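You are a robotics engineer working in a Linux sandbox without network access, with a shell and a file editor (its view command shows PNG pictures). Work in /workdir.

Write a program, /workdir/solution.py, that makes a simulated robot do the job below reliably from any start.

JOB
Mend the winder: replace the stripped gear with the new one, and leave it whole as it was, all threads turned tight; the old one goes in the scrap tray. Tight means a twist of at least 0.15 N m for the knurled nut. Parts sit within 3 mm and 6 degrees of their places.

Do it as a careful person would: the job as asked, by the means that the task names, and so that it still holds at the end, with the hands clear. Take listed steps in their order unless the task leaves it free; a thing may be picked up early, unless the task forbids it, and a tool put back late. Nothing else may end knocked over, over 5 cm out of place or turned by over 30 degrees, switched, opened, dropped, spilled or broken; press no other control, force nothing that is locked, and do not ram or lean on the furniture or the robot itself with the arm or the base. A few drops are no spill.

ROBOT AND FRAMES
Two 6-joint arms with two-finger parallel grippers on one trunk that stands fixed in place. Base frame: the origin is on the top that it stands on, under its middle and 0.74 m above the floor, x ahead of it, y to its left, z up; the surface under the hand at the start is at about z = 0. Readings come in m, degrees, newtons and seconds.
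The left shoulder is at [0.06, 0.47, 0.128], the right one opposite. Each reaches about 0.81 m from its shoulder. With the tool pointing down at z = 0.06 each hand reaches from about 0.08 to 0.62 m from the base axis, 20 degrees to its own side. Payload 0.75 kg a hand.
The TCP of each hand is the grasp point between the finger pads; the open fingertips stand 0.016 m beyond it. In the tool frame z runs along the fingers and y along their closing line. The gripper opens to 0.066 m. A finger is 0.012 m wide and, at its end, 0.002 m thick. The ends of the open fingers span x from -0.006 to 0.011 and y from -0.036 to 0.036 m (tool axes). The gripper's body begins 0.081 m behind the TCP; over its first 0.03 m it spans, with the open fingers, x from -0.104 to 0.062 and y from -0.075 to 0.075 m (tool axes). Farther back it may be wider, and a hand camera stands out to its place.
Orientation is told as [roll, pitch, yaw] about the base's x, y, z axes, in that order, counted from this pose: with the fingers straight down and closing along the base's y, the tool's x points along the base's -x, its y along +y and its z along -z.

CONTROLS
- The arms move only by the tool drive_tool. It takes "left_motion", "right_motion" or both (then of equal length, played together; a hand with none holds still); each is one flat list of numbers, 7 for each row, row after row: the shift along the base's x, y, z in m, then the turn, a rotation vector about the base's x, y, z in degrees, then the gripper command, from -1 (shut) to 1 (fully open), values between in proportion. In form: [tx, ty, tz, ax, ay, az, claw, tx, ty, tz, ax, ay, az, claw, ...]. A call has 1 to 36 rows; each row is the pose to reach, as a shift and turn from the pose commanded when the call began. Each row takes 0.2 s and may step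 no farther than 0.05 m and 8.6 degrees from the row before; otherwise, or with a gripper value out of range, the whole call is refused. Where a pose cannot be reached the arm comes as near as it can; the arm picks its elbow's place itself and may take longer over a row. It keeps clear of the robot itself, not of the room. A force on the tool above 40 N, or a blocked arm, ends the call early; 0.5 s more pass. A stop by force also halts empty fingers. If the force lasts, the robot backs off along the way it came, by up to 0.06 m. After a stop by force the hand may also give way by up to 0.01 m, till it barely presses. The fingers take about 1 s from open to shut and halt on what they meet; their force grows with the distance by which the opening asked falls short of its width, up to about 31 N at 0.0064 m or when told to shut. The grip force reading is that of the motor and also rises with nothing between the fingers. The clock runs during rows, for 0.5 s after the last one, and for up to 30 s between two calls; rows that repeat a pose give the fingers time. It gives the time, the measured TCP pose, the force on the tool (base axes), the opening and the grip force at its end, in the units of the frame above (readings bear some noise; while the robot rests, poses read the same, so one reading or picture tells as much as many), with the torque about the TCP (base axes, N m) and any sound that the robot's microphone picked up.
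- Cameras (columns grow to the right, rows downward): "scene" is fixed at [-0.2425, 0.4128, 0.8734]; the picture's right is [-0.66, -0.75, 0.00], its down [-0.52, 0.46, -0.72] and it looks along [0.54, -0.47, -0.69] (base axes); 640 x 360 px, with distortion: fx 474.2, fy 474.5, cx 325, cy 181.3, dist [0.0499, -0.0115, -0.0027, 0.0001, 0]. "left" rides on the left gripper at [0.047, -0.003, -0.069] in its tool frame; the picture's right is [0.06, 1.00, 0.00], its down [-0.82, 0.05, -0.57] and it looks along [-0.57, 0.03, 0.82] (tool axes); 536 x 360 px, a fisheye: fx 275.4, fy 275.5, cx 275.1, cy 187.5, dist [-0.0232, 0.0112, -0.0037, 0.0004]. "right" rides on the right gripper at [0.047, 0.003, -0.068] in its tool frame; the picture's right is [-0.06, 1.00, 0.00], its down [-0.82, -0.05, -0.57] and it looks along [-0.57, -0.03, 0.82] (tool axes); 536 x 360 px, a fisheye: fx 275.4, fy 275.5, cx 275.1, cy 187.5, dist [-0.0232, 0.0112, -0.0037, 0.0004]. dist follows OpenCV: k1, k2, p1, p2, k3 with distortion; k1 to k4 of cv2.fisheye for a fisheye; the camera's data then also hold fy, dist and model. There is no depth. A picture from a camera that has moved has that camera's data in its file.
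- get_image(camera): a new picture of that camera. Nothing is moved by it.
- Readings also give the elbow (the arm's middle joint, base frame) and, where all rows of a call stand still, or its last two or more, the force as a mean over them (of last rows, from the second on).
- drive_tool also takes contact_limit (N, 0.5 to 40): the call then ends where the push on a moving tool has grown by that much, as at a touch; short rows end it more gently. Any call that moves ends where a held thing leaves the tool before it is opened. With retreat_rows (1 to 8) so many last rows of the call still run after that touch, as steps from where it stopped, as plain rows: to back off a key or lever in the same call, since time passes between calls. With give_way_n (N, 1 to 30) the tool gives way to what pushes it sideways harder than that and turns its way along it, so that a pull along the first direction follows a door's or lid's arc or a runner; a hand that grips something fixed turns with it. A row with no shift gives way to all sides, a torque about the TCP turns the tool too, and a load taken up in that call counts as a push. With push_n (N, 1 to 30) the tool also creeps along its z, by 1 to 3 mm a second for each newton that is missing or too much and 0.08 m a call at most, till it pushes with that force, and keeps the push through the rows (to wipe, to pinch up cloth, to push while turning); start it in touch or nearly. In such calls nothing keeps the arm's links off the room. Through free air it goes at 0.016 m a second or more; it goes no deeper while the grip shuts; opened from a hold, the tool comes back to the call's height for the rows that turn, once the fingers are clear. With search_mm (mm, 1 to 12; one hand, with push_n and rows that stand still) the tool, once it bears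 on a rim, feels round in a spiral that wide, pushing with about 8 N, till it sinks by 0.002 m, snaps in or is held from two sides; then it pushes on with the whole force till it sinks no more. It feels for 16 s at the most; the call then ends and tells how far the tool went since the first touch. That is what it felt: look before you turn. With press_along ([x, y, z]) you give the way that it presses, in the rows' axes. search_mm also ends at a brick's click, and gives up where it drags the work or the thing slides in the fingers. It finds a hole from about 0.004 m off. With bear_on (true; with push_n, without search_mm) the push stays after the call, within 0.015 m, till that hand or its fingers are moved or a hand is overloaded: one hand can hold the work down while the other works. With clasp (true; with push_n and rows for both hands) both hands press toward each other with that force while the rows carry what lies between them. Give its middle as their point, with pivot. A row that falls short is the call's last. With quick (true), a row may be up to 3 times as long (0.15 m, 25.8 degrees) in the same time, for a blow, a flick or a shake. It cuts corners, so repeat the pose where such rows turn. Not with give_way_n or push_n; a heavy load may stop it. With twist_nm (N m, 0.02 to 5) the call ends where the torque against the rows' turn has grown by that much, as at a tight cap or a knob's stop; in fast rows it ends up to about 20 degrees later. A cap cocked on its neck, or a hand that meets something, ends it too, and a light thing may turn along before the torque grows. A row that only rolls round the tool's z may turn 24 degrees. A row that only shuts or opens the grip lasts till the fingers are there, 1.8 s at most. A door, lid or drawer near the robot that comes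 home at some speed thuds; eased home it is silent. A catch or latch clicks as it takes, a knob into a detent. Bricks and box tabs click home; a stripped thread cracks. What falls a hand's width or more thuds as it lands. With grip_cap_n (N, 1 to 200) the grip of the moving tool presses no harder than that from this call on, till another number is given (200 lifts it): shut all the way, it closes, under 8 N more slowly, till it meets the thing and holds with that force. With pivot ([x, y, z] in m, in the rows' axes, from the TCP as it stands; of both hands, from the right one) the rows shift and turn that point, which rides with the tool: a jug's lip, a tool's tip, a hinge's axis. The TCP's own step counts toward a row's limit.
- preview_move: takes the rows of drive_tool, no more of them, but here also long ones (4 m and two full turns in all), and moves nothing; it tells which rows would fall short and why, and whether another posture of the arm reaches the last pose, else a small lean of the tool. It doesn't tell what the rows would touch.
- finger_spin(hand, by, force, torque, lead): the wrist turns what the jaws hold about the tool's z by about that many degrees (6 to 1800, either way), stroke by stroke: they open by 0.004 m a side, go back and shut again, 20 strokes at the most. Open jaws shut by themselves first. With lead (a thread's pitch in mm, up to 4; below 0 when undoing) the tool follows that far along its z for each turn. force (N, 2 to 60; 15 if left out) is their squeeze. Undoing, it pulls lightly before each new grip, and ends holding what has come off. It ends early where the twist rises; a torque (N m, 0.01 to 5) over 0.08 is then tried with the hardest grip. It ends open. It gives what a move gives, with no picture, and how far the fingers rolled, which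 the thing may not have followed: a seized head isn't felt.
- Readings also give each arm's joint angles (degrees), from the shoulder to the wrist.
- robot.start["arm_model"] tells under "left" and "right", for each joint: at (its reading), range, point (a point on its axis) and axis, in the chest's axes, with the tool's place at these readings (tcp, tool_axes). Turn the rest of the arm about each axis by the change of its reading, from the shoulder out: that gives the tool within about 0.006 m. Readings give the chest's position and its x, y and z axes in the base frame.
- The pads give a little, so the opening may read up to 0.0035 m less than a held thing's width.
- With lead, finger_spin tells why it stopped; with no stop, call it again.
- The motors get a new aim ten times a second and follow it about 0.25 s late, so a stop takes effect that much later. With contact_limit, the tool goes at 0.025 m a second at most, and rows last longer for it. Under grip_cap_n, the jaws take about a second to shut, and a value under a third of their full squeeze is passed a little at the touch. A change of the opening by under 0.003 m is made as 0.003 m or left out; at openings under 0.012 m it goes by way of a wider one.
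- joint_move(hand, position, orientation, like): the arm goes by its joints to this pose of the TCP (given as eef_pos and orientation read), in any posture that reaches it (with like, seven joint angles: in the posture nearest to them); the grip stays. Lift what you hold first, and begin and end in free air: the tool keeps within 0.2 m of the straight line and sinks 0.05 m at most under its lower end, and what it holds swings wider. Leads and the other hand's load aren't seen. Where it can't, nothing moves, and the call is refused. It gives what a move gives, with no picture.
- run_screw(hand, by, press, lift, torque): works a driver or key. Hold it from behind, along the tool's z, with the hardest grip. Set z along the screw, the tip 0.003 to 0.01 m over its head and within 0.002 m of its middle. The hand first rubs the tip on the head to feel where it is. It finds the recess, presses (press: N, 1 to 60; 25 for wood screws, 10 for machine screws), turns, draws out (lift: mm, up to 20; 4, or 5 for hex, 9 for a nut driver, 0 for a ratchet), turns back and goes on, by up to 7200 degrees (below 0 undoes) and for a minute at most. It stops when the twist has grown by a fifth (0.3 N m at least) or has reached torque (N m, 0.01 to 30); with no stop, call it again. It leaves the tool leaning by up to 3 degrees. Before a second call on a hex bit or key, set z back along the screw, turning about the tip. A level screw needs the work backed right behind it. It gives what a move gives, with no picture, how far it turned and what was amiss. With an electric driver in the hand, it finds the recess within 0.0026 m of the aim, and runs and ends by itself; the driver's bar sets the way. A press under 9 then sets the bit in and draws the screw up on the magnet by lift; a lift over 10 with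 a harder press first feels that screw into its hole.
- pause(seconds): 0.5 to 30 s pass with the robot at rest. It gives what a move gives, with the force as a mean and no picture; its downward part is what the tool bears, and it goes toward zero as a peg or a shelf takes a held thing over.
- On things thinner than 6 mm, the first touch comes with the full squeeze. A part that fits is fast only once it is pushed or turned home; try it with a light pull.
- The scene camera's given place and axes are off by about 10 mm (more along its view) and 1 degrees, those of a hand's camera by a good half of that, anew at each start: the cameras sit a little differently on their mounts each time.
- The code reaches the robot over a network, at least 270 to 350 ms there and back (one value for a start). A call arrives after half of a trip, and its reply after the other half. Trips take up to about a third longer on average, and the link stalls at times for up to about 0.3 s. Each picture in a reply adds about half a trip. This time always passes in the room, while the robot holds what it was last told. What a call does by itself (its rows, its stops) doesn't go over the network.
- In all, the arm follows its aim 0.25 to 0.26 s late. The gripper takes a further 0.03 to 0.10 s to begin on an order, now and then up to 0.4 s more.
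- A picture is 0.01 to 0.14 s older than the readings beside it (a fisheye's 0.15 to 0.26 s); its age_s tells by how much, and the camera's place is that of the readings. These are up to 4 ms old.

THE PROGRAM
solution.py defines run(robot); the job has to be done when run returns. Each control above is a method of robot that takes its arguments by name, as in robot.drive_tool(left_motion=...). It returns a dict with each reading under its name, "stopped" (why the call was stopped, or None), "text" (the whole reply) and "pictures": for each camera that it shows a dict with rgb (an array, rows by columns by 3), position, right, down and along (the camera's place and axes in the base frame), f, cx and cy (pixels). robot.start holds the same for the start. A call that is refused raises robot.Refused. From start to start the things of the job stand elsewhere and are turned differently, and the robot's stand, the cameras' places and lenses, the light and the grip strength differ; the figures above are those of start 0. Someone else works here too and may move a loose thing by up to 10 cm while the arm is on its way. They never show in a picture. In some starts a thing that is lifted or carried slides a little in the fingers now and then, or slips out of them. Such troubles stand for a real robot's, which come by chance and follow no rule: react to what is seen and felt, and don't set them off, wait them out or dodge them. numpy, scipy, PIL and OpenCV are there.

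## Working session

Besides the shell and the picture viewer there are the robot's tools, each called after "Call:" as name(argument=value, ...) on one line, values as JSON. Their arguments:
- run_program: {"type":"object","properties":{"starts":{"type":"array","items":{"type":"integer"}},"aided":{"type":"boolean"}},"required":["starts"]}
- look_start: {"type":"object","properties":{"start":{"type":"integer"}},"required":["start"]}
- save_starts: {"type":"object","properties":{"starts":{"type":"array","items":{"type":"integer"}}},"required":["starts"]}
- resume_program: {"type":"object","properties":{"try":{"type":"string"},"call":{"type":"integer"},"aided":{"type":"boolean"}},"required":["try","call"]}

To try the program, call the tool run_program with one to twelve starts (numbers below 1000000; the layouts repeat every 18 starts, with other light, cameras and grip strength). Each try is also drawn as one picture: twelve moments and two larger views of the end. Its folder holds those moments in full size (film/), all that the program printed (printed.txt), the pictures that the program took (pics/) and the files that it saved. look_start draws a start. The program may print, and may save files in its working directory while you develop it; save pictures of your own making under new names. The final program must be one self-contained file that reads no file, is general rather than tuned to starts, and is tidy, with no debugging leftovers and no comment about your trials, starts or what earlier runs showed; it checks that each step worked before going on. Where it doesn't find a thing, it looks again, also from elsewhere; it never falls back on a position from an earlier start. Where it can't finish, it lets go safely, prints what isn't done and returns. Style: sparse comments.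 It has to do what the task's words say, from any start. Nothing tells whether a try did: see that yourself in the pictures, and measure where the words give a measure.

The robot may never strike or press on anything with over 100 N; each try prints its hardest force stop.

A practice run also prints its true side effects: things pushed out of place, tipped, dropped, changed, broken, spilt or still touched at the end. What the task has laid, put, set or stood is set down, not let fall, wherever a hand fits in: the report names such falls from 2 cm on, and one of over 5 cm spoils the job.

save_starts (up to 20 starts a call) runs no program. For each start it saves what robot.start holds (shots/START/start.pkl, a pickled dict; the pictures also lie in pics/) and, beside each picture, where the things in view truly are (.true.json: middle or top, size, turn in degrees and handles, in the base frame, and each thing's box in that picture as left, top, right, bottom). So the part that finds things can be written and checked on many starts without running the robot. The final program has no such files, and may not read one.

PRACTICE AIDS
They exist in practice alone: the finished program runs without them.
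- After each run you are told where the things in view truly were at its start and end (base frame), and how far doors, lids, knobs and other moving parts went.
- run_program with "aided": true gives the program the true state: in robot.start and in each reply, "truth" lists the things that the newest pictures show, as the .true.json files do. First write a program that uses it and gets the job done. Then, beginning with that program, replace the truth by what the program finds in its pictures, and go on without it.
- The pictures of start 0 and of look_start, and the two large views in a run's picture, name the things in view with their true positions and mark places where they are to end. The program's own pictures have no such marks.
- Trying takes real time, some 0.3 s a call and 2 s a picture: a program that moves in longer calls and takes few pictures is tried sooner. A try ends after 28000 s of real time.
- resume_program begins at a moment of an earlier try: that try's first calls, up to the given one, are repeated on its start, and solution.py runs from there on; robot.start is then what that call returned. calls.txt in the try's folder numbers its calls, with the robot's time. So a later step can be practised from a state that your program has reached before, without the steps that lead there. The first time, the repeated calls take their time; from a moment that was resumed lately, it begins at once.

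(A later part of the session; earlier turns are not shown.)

```bash
cd /workdir && cat src/e_world.py src/f_plan.py
```

```text
# ---------------------------------------------------------------- what is where

TIP = pose((0, 0, 0.014))
FINE, NEAR, WIDE, WIDEST = (3.5, 3, 2.5), (8, 5, 3, 2.5), (14, 10, 7, 5, 3, 2.5), (20, 16, 14, 10, 7, 5, 3, 2.5)


class Table:
    """Which cells of the table top the cameras have seen bare."""

    cell = 5 * MM
    grid = lattice((-0.1, -0.7), (0.7, 0.7), cell)

    def __init__(self):
        self.bare, self.taken = np.zeros((2, *self.grid.shape[:2]), bool)

    def note(self, view, cam, scene):
        light = view.raw[..., 2]
        plain = (view.misfit(TABLE, view.raw) < 12) & (np.abs(light - cv2.medianBlur(light, 5)) < 0.04)
        plain &= cv2.morphologyEx(light, cv2.MORPH_GRADIENT, np.ones((3, 3))) < 0.13
        plain, seen = view.tones_at(cam, self.grid, cv2.blur(plain.astype(np.float32), (3, 3)))
        ways = apply(inv(cam), self.grid)
        seen = ndimage.binary_erosion(seen, iterations=2) & (np.linalg.norm(ways, axis=2) < 1.6 * cam[2, 3])
        uncovered = cast(cam, unit(ways.reshape(-1, 3)), scene)[1].reshape(seen.shape) == TABLE
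        self.bare |= seen & uncovered & (plain > 0.5)
        self.taken |= seen & ndimage.binary_erosion(uncovered, iterations=3) & (plain < 0.5)

    def cells(self, points):
        index = np.round((points[..., :2] - self.grid[0, 0, :2]) / self.cell).astype(int)
        return tuple(np.moveaxis(index.clip(0, np.array(self.bare.shape) - 1), -1, 0))

    def heights(self, clouds, margin, clutter=0.04):
        """The height of whatever stands within the margin of each cell; what was not seen bare counts as low clutter."""
        top = np.where(self.bare & ~self.taken, 0.0, clutter)
        for cloud in clouds:
            np.maximum.at(top, self.cells(cloud), np.maximum(cloud[:, 2], MM))
        return ndimage.maximum_filter(top, 2 * round(margin / self.cell) + 1)

    def depths(self, points, heights):
        """How far each point lies under the top of things."""
        return heights[self.cells(points)] - points[..., 2]


class World:
    """Keeps the arms' joint errors and the parts' poses in step with the hand cameras' pictures."""

    def __init__(self, robot):
        self.robot, self.table = robot, Table()
        self.arms = self.left, self.right = Arm(robot, "left"), Arm(robot, "right")
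        self.parts = make_parts()
        (self.winder, self.cone, self.crank, self.cone_nut, self.crank_nut, self.cover,
         self.old, self.new, self.scrap, self.spares) = self.parts
        self.nuts = self.cone_nut, self.crank_nut
        for part in self.parts[1:7]:
            self.seat(part, 0)
        # Covariance of each arm's joint and camera errors, and of the winder's x, y and yaw.
        one = np.r_[np.array([1.5, 1.5, 1.5, 2.5, 3, 2.5]) * DEG, 0.7 * MM, 0.7 * MM, 0.5 * DEG, 0.5 * DEG]
        self.doubt = np.diag(np.r_[one, one, 0, 0, 0] ** 2)

    def seat(self, part, yaw):
        turns = part is self.crank or bool(part.cog)
        part.place(self.winder, flat(*part.home[:3, 3], yaw * turns), slack(0.3, 0.5, 0, 2) * turns)
        part.seated = True

    def where(self, thing):
        if thing is None:
            return np.eye(4)
        return thing.hand if isinstance(thing, Arm) else self.where(thing.parent) @ thing.T

    def cloud(self, part):
        return apply(self.where(part), part.cloud)

    def lose(self, part):
        if part is not self.winder:
            part.place(None, self.where(part), TUMBLED)
            part.seated, part.fallen = False, part.grip is not None
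        part.lost = True

    def known(self, *without):
        if self.winder.T is None:
            return []
        return [part for part in self.parts if (part is self.winder or not part.lost)
                and part not in without and part.parent not in without]

    def scene(self, *without):
        return [(self.where(part), part.solids) for part in self.known(*without)]

    def clouds(self, *without):
        return [self.cloud(part) for part in self.known(*without)]

    def held(self, arm):
        return next((part for part in self.parts if part.parent is arm), None)

    def jolt(self, shift=2 * MM, twist=1 * DEG):
        """The winder stands loose and may have moved by about this much."""
        self.doubt = self.doubt + np.diag(np.r_[np.zeros(20), shift, shift, twist] ** 2)

    # ------------------------------------------------------------ looking

    def picture(self, arm):
        view = View(self.robot.get_image(camera=arm.side)["pictures"][arm.side], arm.white)
        if arm.white is None:
            mount = find_mount(view, arm.mount, arm.gap)
            if mount is None:
                raise Setback(f"the {arm.side} camera does not show its fingers clearly")
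            arm.mount = mount
        hide_fingers(view, arm.mount, arm.gap)
        if arm.white is None:
            view.white = arm.white = view.table_tone(arm.hand @ arm.mount)
        return view

    def find_teeth(self, arm, view, gear):
        play = np.clip(3 * gear.slack[0], 1.5 * MM, 7 * MM)
        T, clear = tooth_phase(view, arm.hand @ arm.mount, self.where(gear), gear.cog, self.scene(), play)
        gear.cog.edges = clear > 0.025
        if gear.cog.edges:
            gear.T = inv(self.where(gear.parent)) @ T
        return gear.cog.edges

    def fit(self, arm, view, wanted, reaches):
        """Fit arm, winder and loose parts to a picture. Gives each part's share of edges found, and a way to take the fit back."""
        if wanted[0].cog and self.find_teeth(arm, view, wanted[0]):
            reaches = FINE
        known, own = self.known(), slice(0, 6) if arm is self.left else slice(10, 16)
        loose = [part for part in wanted if part.slack.any()]
        prior = np.diag(np.concatenate([np.zeros(23)] + [part.slack[part.slack > 0] for part in loose]) ** 2)
        prior[:23, :23] = self.doubt
        prior[own, own] += np.eye(6) * (0.08 * DEG + min(0.012 * np.abs(arm.q - arm.seen_at)[:3].sum(), 0.5 * DEG)) ** 2
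        prior[20:23, 20:23] += np.diag([0.2 * MM, 0.2 * MM, 0.1 * DEG]) ** 2
        information, doubt, seen_at = np.linalg.inv(prior), self.doubt, arm.seen_at
        arms_before, before = [(a.bias, a.mount) for a in self.arms], {part: part.T for part in known}

        def put(x):
            for a, (bias, mount), y in zip(self.arms, arms_before, (x[:10], x[10:20])):
                a.bias = bias + y[:6]
                a.mount = nudged(TIP, np.r_[y[6:8], 0, y[8:10], 0]) @ inv(TIP) @ mount
            self.winder.T, k = nudged(before[self.winder], np.r_[x[20:22], 0, 0, 0, x[22]]), 23
            for part in loose:
                d, free = np.zeros(6), part.slack > 0
                d[free], k = x[k:k + free.sum()], k + free.sum()
                part.T = nudged(before[part], d)
            hand = arm.hand
            return hand @ arm.mount, [hand @ part.T if part.parent is arm else self.where(part) for part in known]

        def take_back():
            put(0 * x)
            self.doubt, arm.seen_at = doubt, seen_at

        x = np.zeros(len(prior))
        for reach in reaches:
            edges = Edges(view, put(x)[0], self.scene(), [known.index(part) for part in wanted], reach)
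            x, H = robust_step(lambda y: edges.offsets(view, *put(y)), x, information, 0.25 * reach, edges.found)
        good, shares = edges.found & (np.abs(edges.offsets(view, *put(x))) < 1.2), {}
        for part in wanted:
            mine = np.isin(edges.owner, [i for i, p in enumerate(known) if part in (p, p.parent)])
            if mine.sum() >= 10:
                shares[part] = good[mine].mean()
        if self.winder in shares:
            self.doubt, arm.seen_at = np.linalg.inv(H)[:23, :23], arm.q
        return shares, take_back

    def match(self, arm, view, wanted, reaches, least=0.5):
        """Fit as many of the wanted parts as the picture bears out; gives those."""
        while wanted:
            shares, take_back = self.fit(arm, view, wanted, reaches)
            astray = [part for part, share in shares.items() if share < (least if part is self.winder else 0.5)]
            if not astray:
                return set(shares)
            take_back()
            wanted = [part for part in wanted if part not in astray and part.parent not in astray]
        return set()

    def look(self, arm, view, *parts, reaches=None, least=0.5):
        """Bring the scene in line with a picture; gives the parts that it shows where they were expected."""
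        reaches = reaches or (WIDE if np.abs(arm.q - arm.seen_at).max() > 15 * DEG else NEAR)
        wanted = [part for part in self.known() if part in (self.winder, *parts) or part.parent in (self.winder, arm)]
        seen = self.match(arm, view, [part for part in wanted if not part.cog], reaches, least)
        for gear in wanted:
            if gear.cog and gear in (*parts, self.held(arm)) and (self.match(arm, view, [gear], reaches) or gear.cog.edges):
                seen.add(gear)
        return seen

    # ------------------------------------------------------------ seeking

    def patch(self, arm, view, part, span):
        cam = arm.hand @ arm.mount
        centre = cam[:3, 3] if part.T is None else self.cloud(part).mean(0)
        if span:
            centre = centre * LEVEL + UP * min(part.cloud[:, 2].mean(), 0.03)
        thing = [(np.eye(4), part.solids)] + [(p.T, p.solids) for p in self.parts if p.parent is part]
        return Search(view, cam, self.scene(part), thing, centre, span)

    def yaws(self, part, rest):
        """The turns at which to seek a part; the two that look much alike end for end keep to their last one."""
        if part in (self.winder, self.cover) and part.T is not None:
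            return yaw_of(self.where(part)) + np.arange(-60, 61, 15) * DEG
        return np.arange(0, part.period or (2 * np.pi if abs(rest[2, 2]) < 0.99 else 0.1), 15 * DEG)

    def search_winder(self, arm, view, span):
        winder, before, doubt = self.winder, self.winder.T, self.doubt
        T, fit = self.patch(arm, view, winder, span).best(winder.rests[0], self.yaws(winder, winder.rests[0]))
        if fit > 0.12:
            winder.T = T
            self.jolt(0.05, 10 * DEG)
            if winder in self.look(arm, view, reaches=WIDE, least=0.6):
                winder.lost = False
                return True
        winder.T, self.doubt = before, doubt
        return False

    def search(self, arm, view, part, span):
        """Seek a part anywhere within the span of its last place, or of the camera if it has none."""
        if part is self.winder:
            return self.search_winder(arm, view, span)
        patch, before, lost = self.patch(arm, view, part, span), (part.parent, part.T, part.slack), part.lost
        guesses = [(*patch.best(rest, self.yaws(part, rest)), None, TUMBLED if part.fallen else 1.5 * LAID)
                   for rest in (part.rests if part.fallen else part.rests[:1])]
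        if part.fallen:
            home = raised(part.home, min(part.strokes_out, 6) * MM)
            guesses.append((home, patch.evidence(self.winder.T @ home)[1], self.winder, MOUNTED))
        best, found = 0, None
        for T, fit, parent, loose in guesses:
            if fit > max(0.12, 0.4 * max(guess[1] for guess in guesses)):
                part.place(parent, T, loose)
                shares, take_back = self.fit(arm, view, [part], WIDE)
                share = shares.get(part, 0)
                T = part.T if share > 0.5 else T
                take_back()
                score = patch.evidence(self.where(parent) @ T)[0] * (0.5 + share)
                if score > best and max(share, fit) > 0.5:
                    best, found = score, (parent, T, loose)
        part.place(*(found or before))
        if not found:
            part.lost = lost
            return False
        T = inv(self.winder.T) @ self.where(part)
        if part.fallen and norm((T - part.home)[:2, 3]) < 6 * MM and tilt_of(T) < 10 * DEG:
            part.place(self.winder, T, MOUNTED)
        self.look(arm, view, part, reaches=WIDE)
        return True

    def see(self, arm, part, mounted=False):
        """Look at a part, and at the winder if the part is on it or meant for it; what has moved is sought nearby."""
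        view = self.picture(arm)
        seen = self.look(arm, view, part)
        if (mounted or part.parent is self.winder) and self.winder not in seen:
            if not self.search(arm, view, self.winder, 0.12):
                self.lose(self.winder)
                return False
            seen = self.look(arm, view, part)
        if part in seen:
            return True
        if part.parent is arm:
            part.slack = 4 * HELD
            seen, part.slack = self.look(arm, view, part, reaches=WIDEST), HELD
            return part in seen
        if part.parent is None:
            found = self.search(arm, view, part, 0.12)
        else:
            found = self.patch(arm, view, part, 0).evidence(self.where(part))[1] > 0.4
        if not found:
            self.lose(part)
        return found

    def check(self, arm, part, mounted=False):
        if not self.see(arm, part, mounted):
            raise Setback(f"the {'winder' if self.winder.lost else part.name} is not where it should be")


# ---------------------------------------------------------------- choosing grips and places

TURNS = np.arange(-180, 180, 15) * DEG
SWING = 160 * DEG
MARGIN = 15 * MM
TOPPLED = 33 * DEG


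def off_trunk(points):
    return np.hypot(*points[:, :2].T).min()


class Planner(World):
    def __init__(self, robot):
        super().__init__(robot)
        self.busy = set(self.arms)

    def levels(self, way, points, heights):
        """The heights at which a way clears what lies under it, with no dip between."""
        levels = np.array([T[2, 3] for T in way])
        needed = levels + [self.table.depths(apply(T, points), heights).max() + MARGIN for T in way]
        needed = np.maximum(ndimage.maximum_filter1d(needed, 3), levels)
        return np.minimum(np.maximum.accumulate(needed), np.maximum.accumulate(needed[::-1])[::-1])

    def best_stance(self, arm, part, options, opening, rise):
        """Of options (a cost, a hand's pose, a result) the least crowded and stretched one that the arm can take and rise from."""
        heights, points = self.table.heights(self.clouds(part), 10 * MM, 0), hand_cloud(opening)

        def cost(H):
            depths = self.table.depths(apply(H, points), heights)
            return (0.5 * max(0, depths[:4].max()) + 3 * max(0, depths[4:].max() + 8 * MM)
                    + max(0, 25 * MM - arm.spare_reach(raised(H, rise))) + 0.1 * max(0, abs(arm.roll_at(H)) - SWING)
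                    + max(0, 40 * MM - off_trunk(apply(H, points))))

        for total, H, result in sorted(((c + cost(H), H, result) for c, H, result in options), key=lambda option: option[0]):
            if arm.can_reach(arm.leaning(raised(H, rise))):
                return total, result
        return np.inf, None

    def choose_seat(self, arm, part, goal, hand):
        """The cost and the turn with which a part, held so, is best brought to a goal."""
        yaws = [0] if part.period else np.arange(part.cog.teeth) * 2 * np.pi / part.cog.teeth if part.cog else TURNS
        hands = [goal @ flat(yaw=yaw) @ hand for yaw in yaws]
        options = [(0.005 * abs(arm.roll_at(H)), H, yaw) for H, yaw in zip(hands, yaws)]
        return self.best_stance(arm, part, options, part.grip.opening, part.mouths[0] + 4 * MM - goal[2, 3])

    def upright_grips(self, arm, part, lean):
        T = self.where(part)
        liked = arm.bearing(T[:3, 3])
        if part.parent is self.winder:
            liked = liked - SWING if part in self.nuts else yaw_of(self.winder.T) + np.pi
        yaws = [0] if part is self.crank else [0, np.pi] if part.period else liked - yaw_of(T) + TURNS
        hands = [part.grip.hand(yaw, lean) for yaw in yaws]
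        return [(0.01 * abs(wrap(hand_yaw(T @ hand) - liked)) + 0.03 * lean, T @ hand, hand) for hand in hands]

    def righting_grips(self, part):
        """Grips with the jaws level and the hand leaning so that it can stand the part up with the least lean after."""
        T, options = self.where(part), []
        for yaw in np.arctan2(T[2, 1], T[2, 0]) + TURNS:
            for lean in np.arange(-180, 180, 5) * DEG if abs((T @ part.handle.hand(yaw))[2, 1]) < 0.12 else ():
                hand = part.handle.hand(yaw, lean)
                if norm(lean_of(T @ hand)) < min(43 * DEG, tilt_of(T) / 2):
                    options.append((0.1 * abs(lean) + 0.1 * abs((T @ hand)[2, 1]), T @ hand, hand))
        return options

    def choose_grip(self, part, goal):
        """The arm, the grip and the hand's pose on a part, and whether the part can go to its goal so."""
        T, choices = self.where(part), []
        upright = tilt_of(T) < TOPPLED or part.handle is None
        grip, rise = part.grip if upright else part.handle, max(part.mouths[0] + 4 * MM - T[2, 3], 0) if part.parent else 20 * MM
        for arm in self.arms:
            for lean in np.array([0, 8, 16, 23, 30] if upright and part.cog else [0]) * DEG:
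                options = self.upright_grips(arm, part, lean) if upright else self.righting_grips(part)
                cost, hand = self.best_stance(arm, part, options, grip.opening, rise)
                if hand is not None:
                    onward = self.choose_seat(arm, part, goal, hand)[0] if upright and goal is not None else 0
                    cost += min(onward, 0.15) + 0.005 * (arm not in self.busy) + 0.003 * (arm is self.left)
                    choices.append((cost, arm, grip, hand, upright and onward < 0.15))
        if not choices:
            raise Trouble(f"the {part.name} is out of reach")
        return min(choices, key=lambda choice: choice[0])[1:]

    def lyings(self, part, hand):
        """The ways to lay a held part, each with a cost: upright, or as nearly so as the hand's lean allows."""
        lean = lean_of(part.rests[0] @ hand)
        for short in {max(0, norm(lean) - most * DEG) for most in (67, 55, 42, 33)}:
            lying = part.grounded(pose(R=turn(-unit(lean) * short)) @ part.rests[0])
            for yaw in TURNS[::2]:
                yield 0.6 * short, flat(yaw=yaw) @ lying

    def choose_spot(self, arm, part, hand, also_taken=()):
        """A bare place near the winder to lay a part, by a low way, in easy reach and with room for the hand."""
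        clouds = self.clouds(part, arm, *[p for p in (self.cone, self.crank) if p.parent is self.winder])
        heights, crowded = self.table.heights(clouds, MARGIN), self.table.heights(clouds + list(also_taken), 10 * MM)
        room = ndimage.distance_transform_edt(crowded == 0) * self.table.cell
        start, home = self.where(part), self.winder.T @ part.home
        spots = self.table.grid[::3, ::3].reshape(-1, 3)
        spots = spots[room[self.table.cells(spots)] > 0]
        outline = np.vstack([part.cloud, apply(hand, hand_cloud(part.grip.opening + 10 * MM)[:4])])
        choices = []
        for extra, lying in self.lyings(part, hand):
            H, prints = lying @ hand, np.unique(np.round(apply(lying, outline) * LEVEL, 2), axis=0)
            clear = room[self.table.cells(spots[:, None] + prints)].min(1)
            out = np.linalg.norm((spots + arm.wrist_at(H) - arm.shoulder)[:, :2], axis=1)
            roll = wrap(arm.bearing(spots + H[:3, 3]) - hand_yaw(H))
            cost = (extra + np.linalg.norm(spots - home[:3, 3], axis=1) + 6 * np.maximum(25 * MM - clear, 0)
                    + 3 * np.maximum(np.abs(out - 0.36) - 0.13, 0) + 0.02 * abs(wrap(hand_yaw(H) - hand_yaw(start @ hand)))
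                    + 0.3 * np.maximum(np.abs(roll) - 130 * DEG, 0))
            choices += [(cost[k], shifted(lying, spots[k])) for k in np.argsort(cost)[:60] if clear[k] > 0]
        best, points = (1.5, None), np.vstack([hand_cloud(part.grip.opening), apply(inv(hand), part.cloud)])
        for cost, T in sorted(choices, key=lambda choice: choice[0]):
            G = T @ hand
            if cost > best[0]:
                break
            crowding = self.table.depths(apply(G, hand_cloud(part.grip.opening + 10 * MM)[4:]), heights).max()
            if crowding < -8 * MM and arm.spare_reach(G) > 25 * MM:
                way = arm.between(start @ hand, G, 0.03)
                climb = self.levels(way, points, heights).max() - way[0][2, 3] - max(0, part.mouths[0] - start[2, 3])
                gaps = [off_trunk(apply(H, points)) for H in way]
                cost += 3 * max(0, climb - 20 * MM) + 10 * max(0, min(gaps[0], 60 * MM) - min(gaps))
                if cost < best[0] and arm.can_reach(G):
                    best = cost, T
        if best[1] is None:
            raise Trouble(f"there is no room to lay the {part.name}")
        return best[1]
```

```bash
cd /workdir && cat src/g_job.py src/h_run.py
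```

```text
# ---------------------------------------------------------------- the work

LOOKOUTS = [(0.18, 0.12, 0), (0.36, 0.28, 0), (0.20, 0.36, 0), (0.30, 0.12, -60), (0.26, 0.20, -130), (0.40, 0.42, 0)]
STROKES = 7
TWIST = 0.24


class Job(Planner):
    def use(self, arm):
        for other in self.busy - {arm}:
            self.withdraw(other)
        self.busy.add(arm)

    def withdraw(self, arm):
        self.travel(arm, arm.rest, OPEN)
        self.busy.discard(arm)

    def travel(self, arm, goal, opening=None):
        """Over to a pose, no higher than it takes to clear what lies on the way."""
        part, points = self.held(arm), hand_cloud(max(arm.gap, opening or 0))
        if part:
            points, opening = np.vstack([points, apply(part.T, part.cloud)]), None
        pace = 0.025 if part else 0.035
        way = arm.between(arm.hand, goal, pace)
        levels = self.levels(way, points, self.table.heights(self.clouds(arm), MARGIN if part else MARGIN + 5 * MM))
        climb, descend = levels[[0, -1]] > np.array([way[0][2, 3], goal[2, 3]]) + 2 * MM
        way = [arm.within_reach(raised(T, z - T[2, 3])) for T, z in zip(way, levels)] + [arm.within_reach(goal)] * descend.item()
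        if climb and (opening or 0) > arm.gap + 3 * MM:
            arm.move(way[0])
            climb = False
        arm.move(*way[0 if climb else 1:], pace=1.2 * pace, opening=opening)

    def lower(self, arm, goal, enough, push=8.0, steps=5, step=3 * MM):
        """Down to the goal and on, till the hand is at the height that is enough (True), bears on something or snaps it home."""
        arm.snapped = False
        for k in range(steps):
            target = raised(goal, -step * k)
            arm.glide(target, pace=5 * MM, free=False)
            if arm.hand[2, 3] < enough:
                return True
            if arm.snapped or arm.borne > push and arm.hand[2, 3] > target[2, 3] + 1.5 * MM:
                break
        return False

    def over(self, part, H):
        """The hand's pose, drawn back square to its jaws till the fingertips are well above the part."""
        back = unit(UP - H[:3, 1] * H[2, 1])
        height = self.cloud(part)[:, 2].max() + 18 * MM - apply(H, hand_cloud(0)[:4])[:, 2].min()
        return shifted(H, back * height / back[2])

    # ------------------------------------------------------------ finding

    def lookout(self, arm, x, y, yaw):
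        side = np.sign(arm.shoulder[1])
        return hand_pose((x, side * y, 0.3), side * yaw * DEG)

    def survey(self, arm, things, views):
        """Look over one side of the table: the camera's place, the winder, that side's things and its bare room."""
        self.use(arm)
        things = [self.winder, *things]
        for n, spot in enumerate(LOOKOUTS):
            if n >= views and not things:
                return
            self.travel(arm, self.lookout(arm, *spot), OPEN)
            with suppress(Setback):
                view = self.picture(arm)
                if self.winder not in things:
                    self.look(arm, view)
                for part in list(things):
                    if (part is self.winder or self.winder not in things) and self.search(arm, view, part, 0.3):
                        things.remove(part)
                if self.winder not in things:
                    self.table.note(view, arm.hand @ arm.mount, self.scene())
        if self.winder in things:
            raise Trouble(f"the {arm.side} hand's camera did not find the winder")

    def seek_from(self, arm, H, part, span):
        self.use(arm)
        self.travel(arm, raised(H, self.levels([H], hand_cloud(OPEN), self.table.heights(self.clouds(arm), MARGIN))[0] - H[2, 3]), OPEN)
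        view = self.picture(arm)
        self.look(arm, view)
        return self.search(arm, view, part, span)

    def view_of(self, arms, part, height, yaw):
        """An arm and its hand's pose for a look down on the place where a part is or was."""
        p = self.cloud(part).mean(0) * LEVEL + UP * height
        poses = {arm: hand_pose(p, arm.bearing(p) + yaw * DEG) @ flat(0.015) for arm in arms}
        arm = max(arms, key=lambda a: min(a.spare_reach(poses[a]), 0.02) + 0.03 * (a in self.busy))
        return arm, arm.within_reach(poses[arm], 0.02)

    def find(self, part):
        """Seek a lost part from over its last place first, then from all the lookouts; a fallen one again from close by."""
        arms = [arm for arm in self.arms if self.held(arm)] or sorted(self.arms, key=lambda arm: arm not in self.busy)
        views = [(*self.view_of(arms, part, 0.22, yaw), 0.2) for yaw in (0, 110, -110) if part.T is not None]
        for arm, H, span in views + [(arm, self.lookout(arm, *spot), 0.45) for arm in arms for spot in LOOKOUTS]:
            if self.seek_from(arm, H, part, span):
                height = self.cloud(part)[:, 2].max() + 0.05 + 0.4 * np.ptp(part.cloud[:, 0])
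                if not part.fallen or any(self.seek_from(*self.view_of(arms, part, height, yaw), part, 0.03) for yaw in (50, -70)):
                    return
                self.lose(part)
        raise Trouble(f"the {part.name} is nowhere to be seen")

    # ------------------------------------------------------------ picking up

    def approach(self, part, goal=None):
        """Bring an open hand round a part, wherever it is now."""
        for _ in range(5):
            arm, grip, hand, direct = self.choose_grip(part, goal)
            self.use(arm)

            def target():
                return arm.leaning(self.where(part) @ hand)

            planned = target()
            self.travel(arm, self.over(part, planned), grip.opening)
            self.check(arm, part)
            if is_near(target(), planned, 15 * MM, 15 * DEG):
                planned = target()
                above = arm.within_reach(nudged(planned, 0.75 * gap_between(self.over(part, planned), planned)))
                arm.move(above, planned, pace=0.01, **({"contact_limit": 20} if part.fallen else {}))
                self.check(arm, part)
                if is_near(target(), planned, 7 * MM, 10 * DEG):
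                    arm.align(target(), PAD, close=1.5 * MM)
                    return arm, grip, direct
                arm.move(arm.within_reach(self.over(part, arm.hand)), pace=0.02)
        raise Setback(f"the hand did not get round the {part.name}")

    def take(self, part, goal):
        """Pick a part up; gives the arm and whether it holds the part fit for its goal."""
        arm, grip, direct = self.approach(part, goal)
        mounted = part.parent is self.winder
        if mounted and part in self.nuts:
            self.undo(arm, part)
        else:
            arm.jaws(0)
        if abs(arm.gap - grip.width) > 2 * MM + 0.05 * grip.width:
            raise Setback(f"the fingers missed the {part.name}")
        if mounted and part is self.old:
            self.new.home = flat(*part.home[:3, 3], yaw_of(part.T))
        self.jolt()
        T = inv(arm.hand) @ self.where(part)
        part.place(arm, shifted(T, [0, -(T @ grip.T)[1, 3], 0]), HELD)
        part.seated, part.fallen = False, grip is part.handle
        self.see(arm, part)
        arm.rise(max(part.mouths[0] + 8 * MM - self.where(part)[2, 3] if mounted else 0, 15 * MM), pace=0.008)
        self.check(arm, part, mounted)
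        return arm, direct

    def shift(self, part, goal, put):
        arm, direct = self.take(part, goal)
        (put if direct else self.park)(arm, part)

    # ------------------------------------------------------------ setting down

    def let_go(self, arm, part):
        arm.jaws(arm.gap + 18 * MM)
        arm.move(arm.within_reach(self.over(part, arm.hand)), pace=0.02)

    def set_down(self, arm, part, spot):
        self.travel(arm, raised(spot @ inv(part.T), MARGIN))
        self.see(arm, part)
        G = spot @ inv(part.T)
        self.lower(arm, raised(G, -1 * MM), G[2, 3] - 15 * MM, 7, 7)
        arm.relax()
        part.place(None, shifted(spot, (self.where(part) - spot)[:3, 3] * LEVEL), LAID)
        self.let_go(arm, part)
        if part.fallen:
            self.lose(part)
        else:
            self.see(arm, part)

    def park(self, arm, part):
        kept = []
        if self.cover.parent is self.winder and self.new.parent is not self.winder:
            with suppress(Trouble):
                kept = [apply(self.choose_spot(self.right, self.cover, self.cover.grip.hand()), self.cover.cloud)]
        self.set_down(arm, part, self.choose_spot(arm, part, inv(part.T), kept))

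    def tray_floor(self):
        return flat(*apply(self.scrap.T, UP * 4 * MM))

    def discard(self, arm, part):
        def spot():
            yaw = self.choose_seat(arm, part, self.tray_floor(), inv(part.T))[1]
            if yaw is None:
                raise Setback("the scrap tray is out of this hand's reach")
            return self.tray_floor() @ flat(yaw=yaw)

        self.travel(arm, raised(spot() @ inv(part.T), 55 * MM))
        self.check(arm, self.scrap)
        self.set_down(arm, part, spot())

    # ------------------------------------------------------------ fitting

    def thread_on(self, arm, part):
        """Thread a held part onto its shafts. Gives the hand's pose for each height of the part over the table."""
        for _ in range(3):
            yaw = self.choose_seat(arm, part, self.winder.T @ part.home, inv(part.T))[1]
            if yaw is None:
                raise Setback("the winder is out of this hand's reach")

            def goal(height):
                return arm.leaning(self.winder.T @ part.home @ flat(0, 0, height - part.home[2, 3], yaw) @ inv(part.T), 4 * MM)

            self.travel(arm, goal(part.mouths[0] + 14 * MM))
            self.check(arm, part, mounted=True)
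            if is_near(goal(part.mouths[0] + 14 * MM), arm.hand, 20 * MM, 15 * DEG):
                break
        for mouth in part.mouths:
            for attempt, tooth_shift in enumerate((0, 0, 4, 4, 4, 4)):
                yaw += tooth_shift * DEG * bool(part.cog and mouth == part.mouths[-1])
                free = mouth == part.mouths[0]
                arm.glide(goal(mouth + 3.5 * MM), part.T[:3, 3], free=free and not attempt)
                for _ in range(3):
                    self.check(arm, part, mounted=True)
                    if arm.align(goal(mouth + 3.5 * MM), part.T[:3, 3], 1 * MM, free) < 2.5 * MM:
                        break
                if self.lower(arm, goal(mouth - 5 * MM), goal(mouth - 3 * MM)[2, 3]):
                    break
                self.jolt()
            else:
                raise Setback(f"the {part.name} does not go on")
        return goal

    def put_on(self, arm, part):
        goal, pressed = self.thread_on(arm, part), part in (self.cone, self.crank)
        seat = part.home[2, 3] + 6 * MM * (part in self.nuts)
        self.lower(arm, goal(seat - 1 * MM), goal(seat - 6 * MM)[2, 3], *((26, 12, 4 * MM) if pressed else (6, 6)))
        self.jolt()
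        arm.relax()
        if not arm.snapped:
            self.check(arm, part, mounted=True)
            if self.where(part)[2, 3] > seat + 4 * MM:
                raise Setback(f"the {part.name} does not go home")
        part.place(self.winder, flat(*part.home[:2, 3], seat, yaw_of(inv(self.winder.T) @ self.where(part))), MOUNTED)
        if part in self.nuts:
            return self.tighten(arm, part)
        self.let_go(arm, part)
        if pressed and not arm.snapped:
            self.press_home(arm, part)
        self.check(arm, part)
        off = gap_between(part.T, part.home)
        if abs(off[2]) > 3 * MM or tilt_of(part.T) > 4 * DEG or part.period and abs(off[5]) > 5 * DEG:
            raise Setback(f"the {part.name} does not sit right")
        self.seat(part, yaw_of(part.T))

    def press_home(self, arm, part):
        """Press on a part's hub with the fingertips, for when the grip slid before the part snapped in."""
        self.check(arm, part)
        top = apply(self.where(part), UP * part.cloud[np.hypot(*part.cloud[:, :2].T) < 15 * MM, 2].max())
        G, back = arm.leaning(hand_pose(top + UP * 16 * MM, hand_yaw(arm.hand))), arm.hand
        arm.jaws(0.55 * part.grip.width)
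        arm.glide(raised(G, 5 * MM))
        self.lower(arm, G, G[2, 3] - 7 * MM, 30, 14)
        arm.relax()
        arm.move(back, pace=0.02, opening=part.grip.opening)

    # ------------------------------------------------------------ nuts

    def set_round(self, arm, nut):
        """Look at a nut on its stud and set the open hand round it, clear of the cover; gives the nut's height over that."""
        nut.place(self.winder, raised(nut.home, nut.T[2, 3] - nut.home[2, 3]), slack(0.3, 1.5, 0, 0))
        self.jolt(1 * MM, 0.5 * DEG)
        self.check(arm, nut)
        height = nut.T[2, 3] - nut.home[2, 3]
        T = self.winder.T @ raised(nut.home, 2 * MM + 0.7 * np.clip(height, 0, 6 * MM))
        G = arm.leaning(T @ nut.grip.hand(hand_yaw(arm.hand) - yaw_of(T)))
        for _ in range(3):
            arm.align(G, PAD, close=1.5 * MM)
            if is_near(arm.hand, G, 3 * MM, 4 * DEG):
                return height
        raise Setback(f"the hand does not settle round the {nut.name}")

    def undo(self, arm, nut):
        """Unscrew a nut stroke by stroke; the fingers end shut on it."""
        for _ in range(2 * STROKES + 2):
            free = self.set_round(arm, nut) > 4 * MM and nut.strokes_out >= STROKES
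            back = [] if free else [(-SWING, nut.grip.opening, 0), *[(SWING, nut.grip.opening, 0)] * 2]
            arm.roll((arm.aim[5], 0, 0), (-SWING, 0, 0), (-SWING, 0, 0), *back)
            nut.strokes_out += 1
            if free:
                return
        raise Trouble(f"the {nut.name} does not come off")

    def tighten(self, arm, nut):
        """Run a nut down by strokes of the wrist, and turn it tight by feel."""
        nut.strokes_out, dip = min(nut.strokes_out, STROKES), 2 * MM
        while True:
            arm.roll((arm.aim[5], nut.grip.opening, 0), *[(-SWING, nut.grip.opening, 0)] * 2)
            self.set_round(arm, nut)
            if nut.strokes_out <= 1:
                break
            turned = arm.roll((arm.aim[5], 0, 0), (arm.aim[5], 0, dip), (SWING, 0, dip), (SWING, 0, 0), twist_nm=0.15)
            nut.strokes_out = nut.strokes_out - 1 if turned else 1
        for _ in range(5):
            tight = arm.spin(TWIST)
            height = self.set_round(arm, nut)
            if tight:
                break
        arm.rise(0.03, free=True)
        nut.strokes_out = 0
        if not tight or height > 3 * MM:
            raise Setback(f"the {nut.name} does not run down tight")
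        self.seat(nut, 0)

    # ------------------------------------------------------------ steps: each makes one attempt, or gives True when it is done

    def look_round(self):
        self.withdraw(self.left)
        self.survey(self.right, [self.scrap], 3)
        self.survey(self.left, [self.spares, self.new], 1)
        for part in (self.scrap, self.new):
            if part.lost:
                self.find(part)
        return True

    def take_off(self, part):
        over_winder = (np.abs(apply(inv(self.winder.T), self.cloud(part))[:, :2]) < self.winder.cloud[:, :2].max(0)).all(1)
        return not over_winder.any() or self.shift(part, None, self.park)

    def scrap_old(self):
        in_tray = (np.abs(apply(inv(self.scrap.T), self.cloud(self.old).mean(0))[:2]) < [0.055, 0.045]).all()
        if in_tray and (not self.old.fallen or tilt_of(self.old.T) > TOPPLED):
            return True
        return self.shift(self.old, self.tray_floor(), self.discard)

    def refit(self, part):
        if part.seated:
            return True
        if part in self.nuts and part.parent is self.winder and part.strokes_out:
            return self.tighten(self.approach(part)[0], part)
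        return self.shift(part, self.winder.T @ part.home, self.put_on)

    def clear_hands(self):
        for arm in list(self.busy):
            self.withdraw(arm)
        return True

    def steps(self):
        off = [self.cone, self.crank, self.cone_nut, self.crank_nut, self.cover]
        return [("look over the table", self.look_round),
                *[(f"take off the {part.name}", partial(self.take_off, part)) for part in off],
                ("lay the old gear in the scrap tray", self.scrap_old),
                *[(f"fit the {part.name}", partial(self.refit, part)) for part in [self.new, *off[::-1]]],
                ("clear the hands", self.clear_hands)]

    def free_hands(self):
        """After a setback: back off, and lay aside what is still held."""
        self.jolt(5 * MM, 2 * DEG)
        for arm in list(self.busy):
            part = self.held(arm)
            arm.relax()
            if part and arm.gap < 5 * MM:
                self.lose(part)
            if not self.held(arm):
                arm.jaws(arm.gap + 18 * MM * (arm.opening == 0))
            arm.rise(25 * MM, pace=0.01)
            if self.held(arm):
                if self.winder.lost:
                    self.find(self.winder)
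                self.see(arm, part)
                self.park(arm, part)

    def carry_out(self, step):
        upset = False
        for _ in range(12):
            try:
                if upset:
                    self.free_hands()
                upset = False
                for part in self.parts:
                    if part.lost and part.T is not None:
                        self.find(part)
                if step():
                    return
            except Setback as why:
                print(f"Setback: {why}.")
                upset = True
        raise Trouble("the step kept going wrong")

    def give_up(self):
        with suppress(Trouble):
            self.free_hands()
        for arm in list(self.busy):
            with suppress(Trouble):
                part = self.held(arm)
                if part:
                    self.lower(arm, arm.hand, 0, steps=40, step=5 * MM)
                    arm.relax()
                    self.lose(part)
                    self.let_go(arm, part)
                self.withdraw(arm)


def run(robot):
    job = Job(robot)
    steps = job.steps()
    for k, (_, step) in enumerate(steps):
        try:
            job.carry_out(step)
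        except Trouble as why:
            job.give_up()
            print(f"Stopped: {why}. Not done: " + "; ".join(name for name, _ in steps[k:]) + ".")
            return
    print("The winder is mended.")
```

```bash
cd /workdir && cat src/dev.py; cat tmp/mock.py; cat tmp/lib.py; cat tmp/views.py
```

```text
# ---------------------------------------------------------------- DEV ONLY
import pickle, os, time, sys, traceback, functools
np.set_printoptions(linewidth=200, suppress=True, precision=1)
U = np.array([MM] * 3 + [DEG] * 3)
DEV = dict(out=None, depth=0, robot=None, draw=True)
def say(*a):
    r = DEV['robot']
    if DEV['out']: print('%4d %5.0f ' % (r.n, r.clock) + '  ' * DEV['depth'], *a, file=DEV['out'], flush=True)
class Spy:
    def __init__(s, robot):
        s.r = robot; s.start = robot.start; s.Refused = robot.Refused; s.n = 0; s.log = []; s.clock = robot.start.get('clock', 0)
        s.truth = robot.start.get('truth'); s.winder = None; s.moves = []
    def __getattr__(s, name):
        f = getattr(s.r, name)
        def call(**k):
            try: r = f(**k)
            except s.Refused as e:
                say('REFUSED', name, e); raise
            s.n += 1
            s.truth = r.get('truth', s.truth); s.clock = r.get('clock', s.clock)
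            s.log.append((s.n, name, k, {a: b for a, b in r.items() if a != 'pictures'}))
            extra = [l for l in r['text'].split('\n') if not l.startswith(('left_', 'right_', 'chest', 'clock', 'taken', 'left joints', 'right joints', 'stops so far'))]
            if extra or r.get('stopped'): say('!!', name, {a: b for a, b in k.items() if 'motion' not in a}, extra, r.get('stopped') or '')
            return r
        return call
def draw_sight(view, edges, name):
    sc = 2
    im = cv2.resize(view.rgb.astype(np.uint8)[..., ::-1], None, fx=sc, fy=sc, interpolation=cv2.INTER_CUBIC).copy()
    cs, _ = cv2.findContours(cv2.resize(view.free, None, fx=sc, fy=sc), cv2.RETR_LIST, cv2.CHAIN_APPROX_SIMPLE); cv2.drawContours(im, cs, -1, (160, 80, 0))
    for e in edges:
        for p, a, o in zip(e.uv, e.aim, e.found):
            cv2.circle(im, tuple(np.round((p + .5) * sc - .5).astype(int)), 1, (255, 0, 255) if not o else (0, 255, 0) if norm(a - p) < 1 else (0, 0, 255), -1)
    cv2.imwrite(name, im, [cv2.IMWRITE_JPEG_QUALITY, 88])
class Keep(pickle.Pickler):
    def reducer_override(s, o):
        if isinstance(o, (View, Edges)): return (int, ())
        return NotImplemented
    def persistent_id(s, o): return 'robot' if isinstance(o, Spy) else None
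def register():
    import types
    m = sys.modules.setdefault('sol', types.ModuleType('sol'))
    for n, c in list(globals().items()):
        if isinstance(c, type) and c.__module__ in ('<run_path>', '__main__', 'sol', 'solution'):
            c.__module__ = 'sol'; setattr(m, n, c)
def save(obj, name):
    register()
    with open(name, 'wb') as f: Keep(f).dump(obj)
def load(name, robot):
    class Un(pickle.Unpickler):
        def persistent_load(s, p): return robot
        def find_class(s, m, n): return globals()[n] if m == 'sol' else super().find_class(m, n)
    with open(name, 'rb') as f: return Un(f).load()
TRUE = {'winder': 'yarn winder', 'cone': 'winding cone', 'crank': 'winder crank', 'cone nut': 'knurled nut', 'crank nut': 'knurled nut', 'cover': 'gear cover',
        'old gear': 'stripped gear', 'new gear': 'new gear', 'scrap tray': 'scrap tray', 'spares tray': 'blue spares tray'}
def vs_truth(w, part, truth=None):
    r = DEV['robot']; truth = truth or r.truth
    if not truth or part.T is None or w.winder.T is None: return ''
    for t in truth:
        if t['name'] == 'yarn winder' and r: r.winder = t
    tw = r.winder if r else next((t for t in truth if t['name'] == 'yarn winder'), None)
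    c = apply(w.where(part), (part.cloud.min(0) + part.cloud.max(0)) / 2)
    ts = [t for t in truth if t['name'] == TRUE[part.name] and 'yaw' in t]
    if not ts or not tw: return '(no truth)'
    t = min(ts, key=lambda t: norm(np.array(t['centre']) - c))
    W = flat(*tw['centre'][:2], 0, tw['yaw'] * DEG)
    if part is w.winder: return 'abs err %s yaw %.1f true %s %.0f' % ((c - t['centre'])[:2] / MM, wrap(yaw_of(part.T) - t['yaw'] * DEG) / DEG, np.array(t['centre'][:2]) / MM, t['yaw'])
    a, b = apply(inv(w.winder.T), c), apply(inv(W), t['centre'])
    per = part.period or (2 * np.pi / 22 if 'gear' in part.name else 2 * np.pi)
    return 'true %s yaw %.0f tilt %s | err %s yaw %.1f tilt %.1f' % (b / MM, wrap((t['yaw'] - tw['yaw']) * DEG) / DEG, t['tilt'], (a - b) / MM,
        wrap(yaw_of(w.where(part)) - yaw_of(w.winder.T) - (t['yaw'] - tw['yaw']) * DEG, per) / DEG, tilt_of(w.where(part)) / DEG)
def brief(v):
    if isinstance(v, Part): return v.name
    if isinstance(v, Arm): return v.side
    if isinstance(v, np.ndarray): return '%s/%.0f' % (v[:3, 3] / MM, yaw_of(v) / DEG if v[2, 2] > 0 else hand_yaw(v) / DEG) if v.shape == (4, 4) else ''
    if isinstance(v, (set, list, tuple)): return '[' + ','.join(map(brief, v)) + ']'
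    if isinstance(v, float): return '%.4g' % v
    if isinstance(v, (str, int, bool, np.bool_)) or v is None: return str(v)
    return ''
def state(a):
    return 'hand %s lean %.1f j7 %.0f Fz %.1f gap %.1f' % (brief(a.hand), 180 - tilt_of(a.hand) / DEG, a.q[5] / DEG, a.borne, a.gap / MM)
def trace(cls, name, after=None, enter=True):
    f = getattr(cls, name)
    @functools.wraps(f)
    def g(self, *a, **k):
        head = name + ' ' + ' '.join(filter(None, map(brief, a)))
        if enter: say(head)
        DEV['depth'] += 1
        try: r = f(self, *a, **k)
        except Trouble as e:
            say('RAISED in', name, e); raise
        finally: DEV['depth'] -= 1
        if after: say(('' if enter else head), '->', brief(r), after(self, r, *a, **k))
        return r
    setattr(cls, name, g)
FITS = []
def after_look(w, r, arm, view, *parts, **k):
    fits, FITS[:] = list(FITS), []
    if not fits: return ''
    if DEV['draw']: draw_sight(view, [e for e, _ in fits[-2:]], 's%04d.jpg' % DEV['robot'].n)
    text = ' / '.join(' '.join('%s %.2f' % (p.name, s) for p, s in shares.items() if p in parts or p is w.winder or p.parent is arm or s < .5) for _, shares in fits)
    return text + ''.join('\n' + ' ' * 22 + p.name + ': ' + vs_truth(w, p) for p in (parts or [w.winder]) if vs_truth(w, p))
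def after_picture(w, r, arm):
    save(w, 'c%04d.pkl' % DEV['robot'].n); return state(arm)
def watch_fits():
    init, fit = Edges.__init__, World.fit
    def e_init(s, *a): init(s, *a); DEV['edges'] = s
    def w_fit(w, arm, view, wanted, reaches):
        r = fit(w, arm, view, wanted, reaches)
        if sys._getframe(1).f_code.co_name == 'search': say('trial %.2f' % r[0].get(wanted[0], 0), brief(w.where(wanted[0])), 'tilt %.0f' % (tilt_of(w.where(wanted[0])) / DEG))
        else: FITS.append((DEV['edges'], r[0]))
        return r
    Edges.__init__, World.fit = e_init, w_fit
    f = globals()['tooth_phase']
    def tp(view, cam, T, *a):
        r = f(view, cam, T, *a); say('teeth %.3f' % r[1], (inv(T) @ r[0])[:2, 3] / MM, '%.1f' % (yaw_of(inv(T) @ r[0]) / DEG)); return r
    globals()['tooth_phase'] = tp
    trace(World, 'look', after_look, False)
    trace(World, 'search', lambda w, r, arm, view, part, *a, **k: vs_truth(w, part))
    trace(Search, 'best', lambda s, r, *a: 'tilt %.0f' % (tilt_of(a[0]) / DEG), False)
    trace(Search, 'evidence', lambda s, r, *a: '', False)
def watch():
    for n in 'take park discard put_on press_home undo tighten find free_hands give_up survey withdraw'.split(): trace(Job, n)
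    watch_fits()
    trace(World, 'picture', after_picture, False)
    trace(Job, 'travel', lambda w, r, arm, *a, **k: state(arm), False)
    trace(Job, 'lower', lambda w, r, arm, *a, **k: state(arm), False)
    trace(Job, 'set_round', lambda w, r, arm, nut: 'out %d' % nut.strokes_out, False)
    trace(Planner, 'choose_spot', lambda w, r, *a, **k: 'tilt %.0f' % (tilt_of(r) / DEG), False)
    trace(Planner, 'choose_grip', lambda w, r, part, goal: 'lean %.0f' % (norm(lean_of(r[2])) / DEG), False)
    trace(Arm, 'align', lambda a, r, goal, point, *x, **k: 'miss %s' % ((apply(goal, point) - apply(a.hand, point)) / MM), False)
    trace(Arm, 'jaws', lambda a, r, *x: state(a), False)
    trace(Arm, 'spin', lambda a, r, *x: state(a), False)
    learn = Arm.learn
    def a_learn(a, start, path):
        DEV['robot'].moves.append((DEV['robot'].n, a.side, start, np.array(path), a.q, a.unsure.copy())); learn(a, start, path)
    Arm.learn = a_learn
plain_run, plain_steps, plain_carry = run, Job.steps, Job.carry_out
FIRST, LAST, RESUME, SCENE = 0, 99, None, None
def dev_steps(job):
    steps = SCENE(job, plain_steps(job)) if SCENE else plain_steps(job)
    job.names = {id(step): (k, name) for k, (name, step) in enumerate(steps)}
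    return steps[FIRST:LAST + 1]
def dev_carry(job, step):
    k, name = job.names.get(id(step), (99, '?')); say('=====', k, name); save(job, 'step%02d.pkl' % k); plain_carry(job, step)
def start_number(robot):
    import glob
    for f in glob.glob('/workdir/shots/*/start.pkl'):
        s = pickle.load(open(f, 'rb'))
        if np.allclose(s['pictures']['scene']['position'], robot.start['pictures']['scene']['position'], atol=1e-4): return int(f.split('/')[-2])
def run(robot):
    global Job
    robot = DEV['robot'] = Spy(robot); DEV['out'] = open('dev.txt', 'w'); watch(); Job.steps, Job.carry_out = dev_steps, dev_carry
    real, t0 = Job, time.process_time()
    try:
        if RESUME:
            job = load(RESUME, robot)
            Job = lambda robot: job
        plain_run(robot)
    except Exception:
        say(traceback.format_exc()); print(traceback.format_exc()[-400:])
    finally:
        Job = real; say('END cpu %.0f' % (time.process_time() - t0)); save(robot.log, 'log.pkl'); save(robot.moves, 'moves.pkl')
"""Dry run of solution.py against a kinematic stand-in: catches slips of the pen."""
import runpy,pickle,sys,numpy as np,cv2,os,json
from scipy.spatial.transform import Rotation
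sys.path.insert(0,'/workdir/tmp')
from lay import things_of
n=int(sys.argv[1]);os.makedirs(f'/workdir/tmp/mock/{n}',exist_ok=True);os.chdir(f'/workdir/tmp/mock/{n}')
G=runpy.run_path('/workdir/solution.py');G=G['run'].__globals__
class Refused(Exception):pass
things=things_of(n)+things_of(n+18)
JOB=[]
class Robot:
    Refused=Refused
    def __init__(s):
        s.start=pickle.load(open(f'/workdir/shots/{n}/start.pkl','rb'))
        s.arms={k:G['Arm'](s,k) for k in('left','right')};s.t=0;s.r=dict(s.start);s.r.pop('pictures');s.r.pop('truth',0)
        s.C={k:a.command.copy() for k,a in s.arms.items()};s.short=0
    def reply(s):
        s.r.update(stopped=None,text='clock',clock=s.t);return dict(s.r)
    def drive_tool(s,left_motion=None,right_motion=None,**k):
        for side,m in(('left',left_motion),('right',right_motion)):
            if m is None:continue
            m=np.array(m).reshape(-1,7);assert 1<=len(m)<=36,len(m);assert abs(m[:,6]).max()<=1
            a=s.arms[side];C0=last=s.C[side]
            for row in m:
                T=G['nudged'](C0,np.r_[row[:3],np.radians(row[3:6])]);d=G['gap_between'](T,last);last=T
                roll=np.linalg.norm(d[:3])<1e-4 and np.linalg.norm(np.cross(d[3:],T[:3,2]))<1e-3
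                assert np.linalg.norm(d[:3])<=.05 and np.degrees(np.linalg.norm(d[3:]))<=(24 if roll else 8.6),d
                a.aim=a.solve(T,a.aim);s.t+=.2
                sag,b=a.give(a.aim);e=a.aim-sag-a.q;a.q=a.q+e-e.clip(-b,b)
                q=np.degrees(a.aim)
                if not(abs(q[5])<175 and abs(q[0])<175 and -104<q[1]<70 and 2<q[2]<178 and -105<q[4]<126): G['say']('LIMIT',q)
            s.C[side]=T;s.t+=.85
            T=a.forward(a.q)
            q=np.zeros(7);q[[0,1,3,4,5,6]]=np.degrees(a.q)*a.signs
            w=JOB[0];near=min([p for p in w.parts[1:8] if p.T is not None] if w.winder.T is not None else [w.cone],key=lambda p:0 if w.winder.T is None else np.linalg.norm((w.where(p)@p.grip.T)[:3,3]-G['apply'](T,G['PAD'])))
            s.r.update({side+'_eef_pos':T[:3,3],side+'_orientation':Rotation.from_matrix(T[:3,:3]@G['TOOL_DOWN']).as_euler('xyz',degrees=True),side+'_joint angles':q,side+'_finger_gap':max(near.grip.width if not near.fallen or near.handle is None or G['tilt_of'](w.where(near))<.5 else near.handle.width,(row[6]+1)*.033)})
        return s.reply()
    def pause(s,seconds): s.t+=seconds;return s.reply()
    def finger_spin(s,**k): s.t+=6;r=s.reply();r['stopped']='rose to the torque';return r
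    def get_image(s,camera): s.t+=.7;return {'pictures':{camera:s.start['pictures'][camera]},'text':'taken','stopped':None}
W=G['World'];J=G['Job']
def look(self,arm,view,*parts,**k): return {self.winder,*parts}
def picture(self,arm): self.robot.get_image(camera=arm.side);JOB[:]=[self]
def search(self,arm,view,part,span):
    if part.fallen: part.place(None,part.grounded(part.T),G['TUMBLED']);return True
    t=next(t for t in things if t['name']==G['TRUE'][part.name])
    part.place(None,G['flat'](*t['centre'][:2],t['foot_top_z'][0],np.radians(t['yaw'])),part.slack);return True
def note(self,*a):
    g=self.grid;self.bare[:]=(g[...,0]>0.04)&(g[...,0]<.42)&(np.abs(g[...,1])<.46)&(np.hypot(g[...,0],g[...,1])>.08)
sr=J.set_round
def set_round(self,arm,nut):
    nut.T=G['raised'](nut.home,.00088*min(nut.strokes_out,7));return sr(self,arm,nut)
def lower(self,arm,goal,enough,*a,**k):
    arm.glide(goal,pace=.005,free=False);arm.snapped=bool(a) and a[0]==26;return arm.hand[2,3]<enough
W.look,W.picture,W.search,G['Table'].note,J.set_round,J.lower=look,picture,search,note,set_round,lower
init=W.__init__
def ini(self,r): init(self,r);JOB[:]=[self]
W.__init__=ini
G['draw_sight']=lambda *a:0;G['save']=lambda *a:0
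r=Robot();G['run'](r);print(n,'sim time %.0f'%r.t)
import glob,pickle,sys,types,json,os,numpy as np
src=''.join(open(f).read() for f in sorted(glob.glob('/workdir/src/[a-z]_*.py')))+open('/workdir/src/dev.py').read()
m=types.ModuleType('sol');sys.modules['sol']=m
open('/workdir/tmp/all.py','w').write(src)
exec(compile(src,'/workdir/tmp/all.py','exec'),m.__dict__)
globals().update({k:v for k,v in m.__dict__.items() if not k.startswith('__')})
class Fake:
    def __init__(s,n): s.start=pickle.load(open(f'/workdir/shots/{n}/start.pkl','rb')); s.Refused=RuntimeError
def pic(run,n,side):
    j=json.load(open(f'/workdir/runs/{run}/pics/{n:03d}_{side}.json'))
    j['rgb']=cv2.imread(f'/workdir/runs/{run}/pics/{n:03d}_{side}.png')[...,::-1]
    return j
from lib import *
def views(run):
    """(n, world, arm, view, truth) for each picture of a run"""
    log=load(f'/workdir/runs/{run}/log.pkl',None)
    shots=[(n,k['camera'],r.get('truth')) for n,name,k,r in log if name=='get_image']
    files=sorted((int(os.path.basename(f).split('_')[0]),f) for f in glob.glob(f'/workdir/runs/{run}/pics/*.png'))
    files=[x for x in files if x[0]>0][-len(shots):]
    out={}
    for (n,side,truth),(i,f) in zip(shots,files):
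        assert side in f
        out[n]=(run,n,i,side,truth)
    return out
def get(run,n,i,side,truth):
    w=load(f'/workdir/runs/{run}/c{n:04d}.pkl',None); a=getattr(w,side)
    v=View(pic(run,i,side),a.white); hide_fingers(v,a.mount,a.gap)
    return w,a,v,truth
def topview(v,cam,T,z,x0,x1,y0,y1,s=6):
    X,Y=np.meshgrid(np.arange(x0,x1,1/s),np.arange(y1,y0,-1/s))
    P=np.c_[X.ravel(),Y.ravel(),np.full(X.size,z)]*MM
    uv=v.project(apply(inv(cam)@T,P)).reshape(*X.shape,2)
    im=sample(v.rgb,uv).clip(0,255).astype(np.uint8)[...,::-1].copy()
    for x in range(int(np.ceil(x0/10))*10,int(x1),10): cv2.putText(im,str(x),(int((x-x0)*s)-8,16),0,.35,(255,255,0));cv2.line(im,(int((x-x0)*s),0),(int((x-x0)*s),6),(255,255,0))
    for y in range(int(np.ceil(y0/10))*10,int(y1),10): cv2.putText(im,str(y),(8,int((y1-y)*s)+4),0,.35,(255,255,0));cv2.line(im,(0,int((y1-y)*s)),(6,int((y1-y)*s)),(255,255,0))
    return im
SHOW=np.array([(128,128,128),(190,230,245),(255,255,255),(200,190,190),(70,70,70),(140,110,60),(130,160,0),(255,80,0),(0,220,240),(0,120,255),(110,160,200),(0,0,220)],np.uint8)
def classes(v):
    mis=np.array([v.misfit(c,v.raw) for c in range(12)]);im=SHOW[mis.argmin(0)];im[mis.min(0)>14]=(120,0,120);im[v.free==0]=0
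    return im
```

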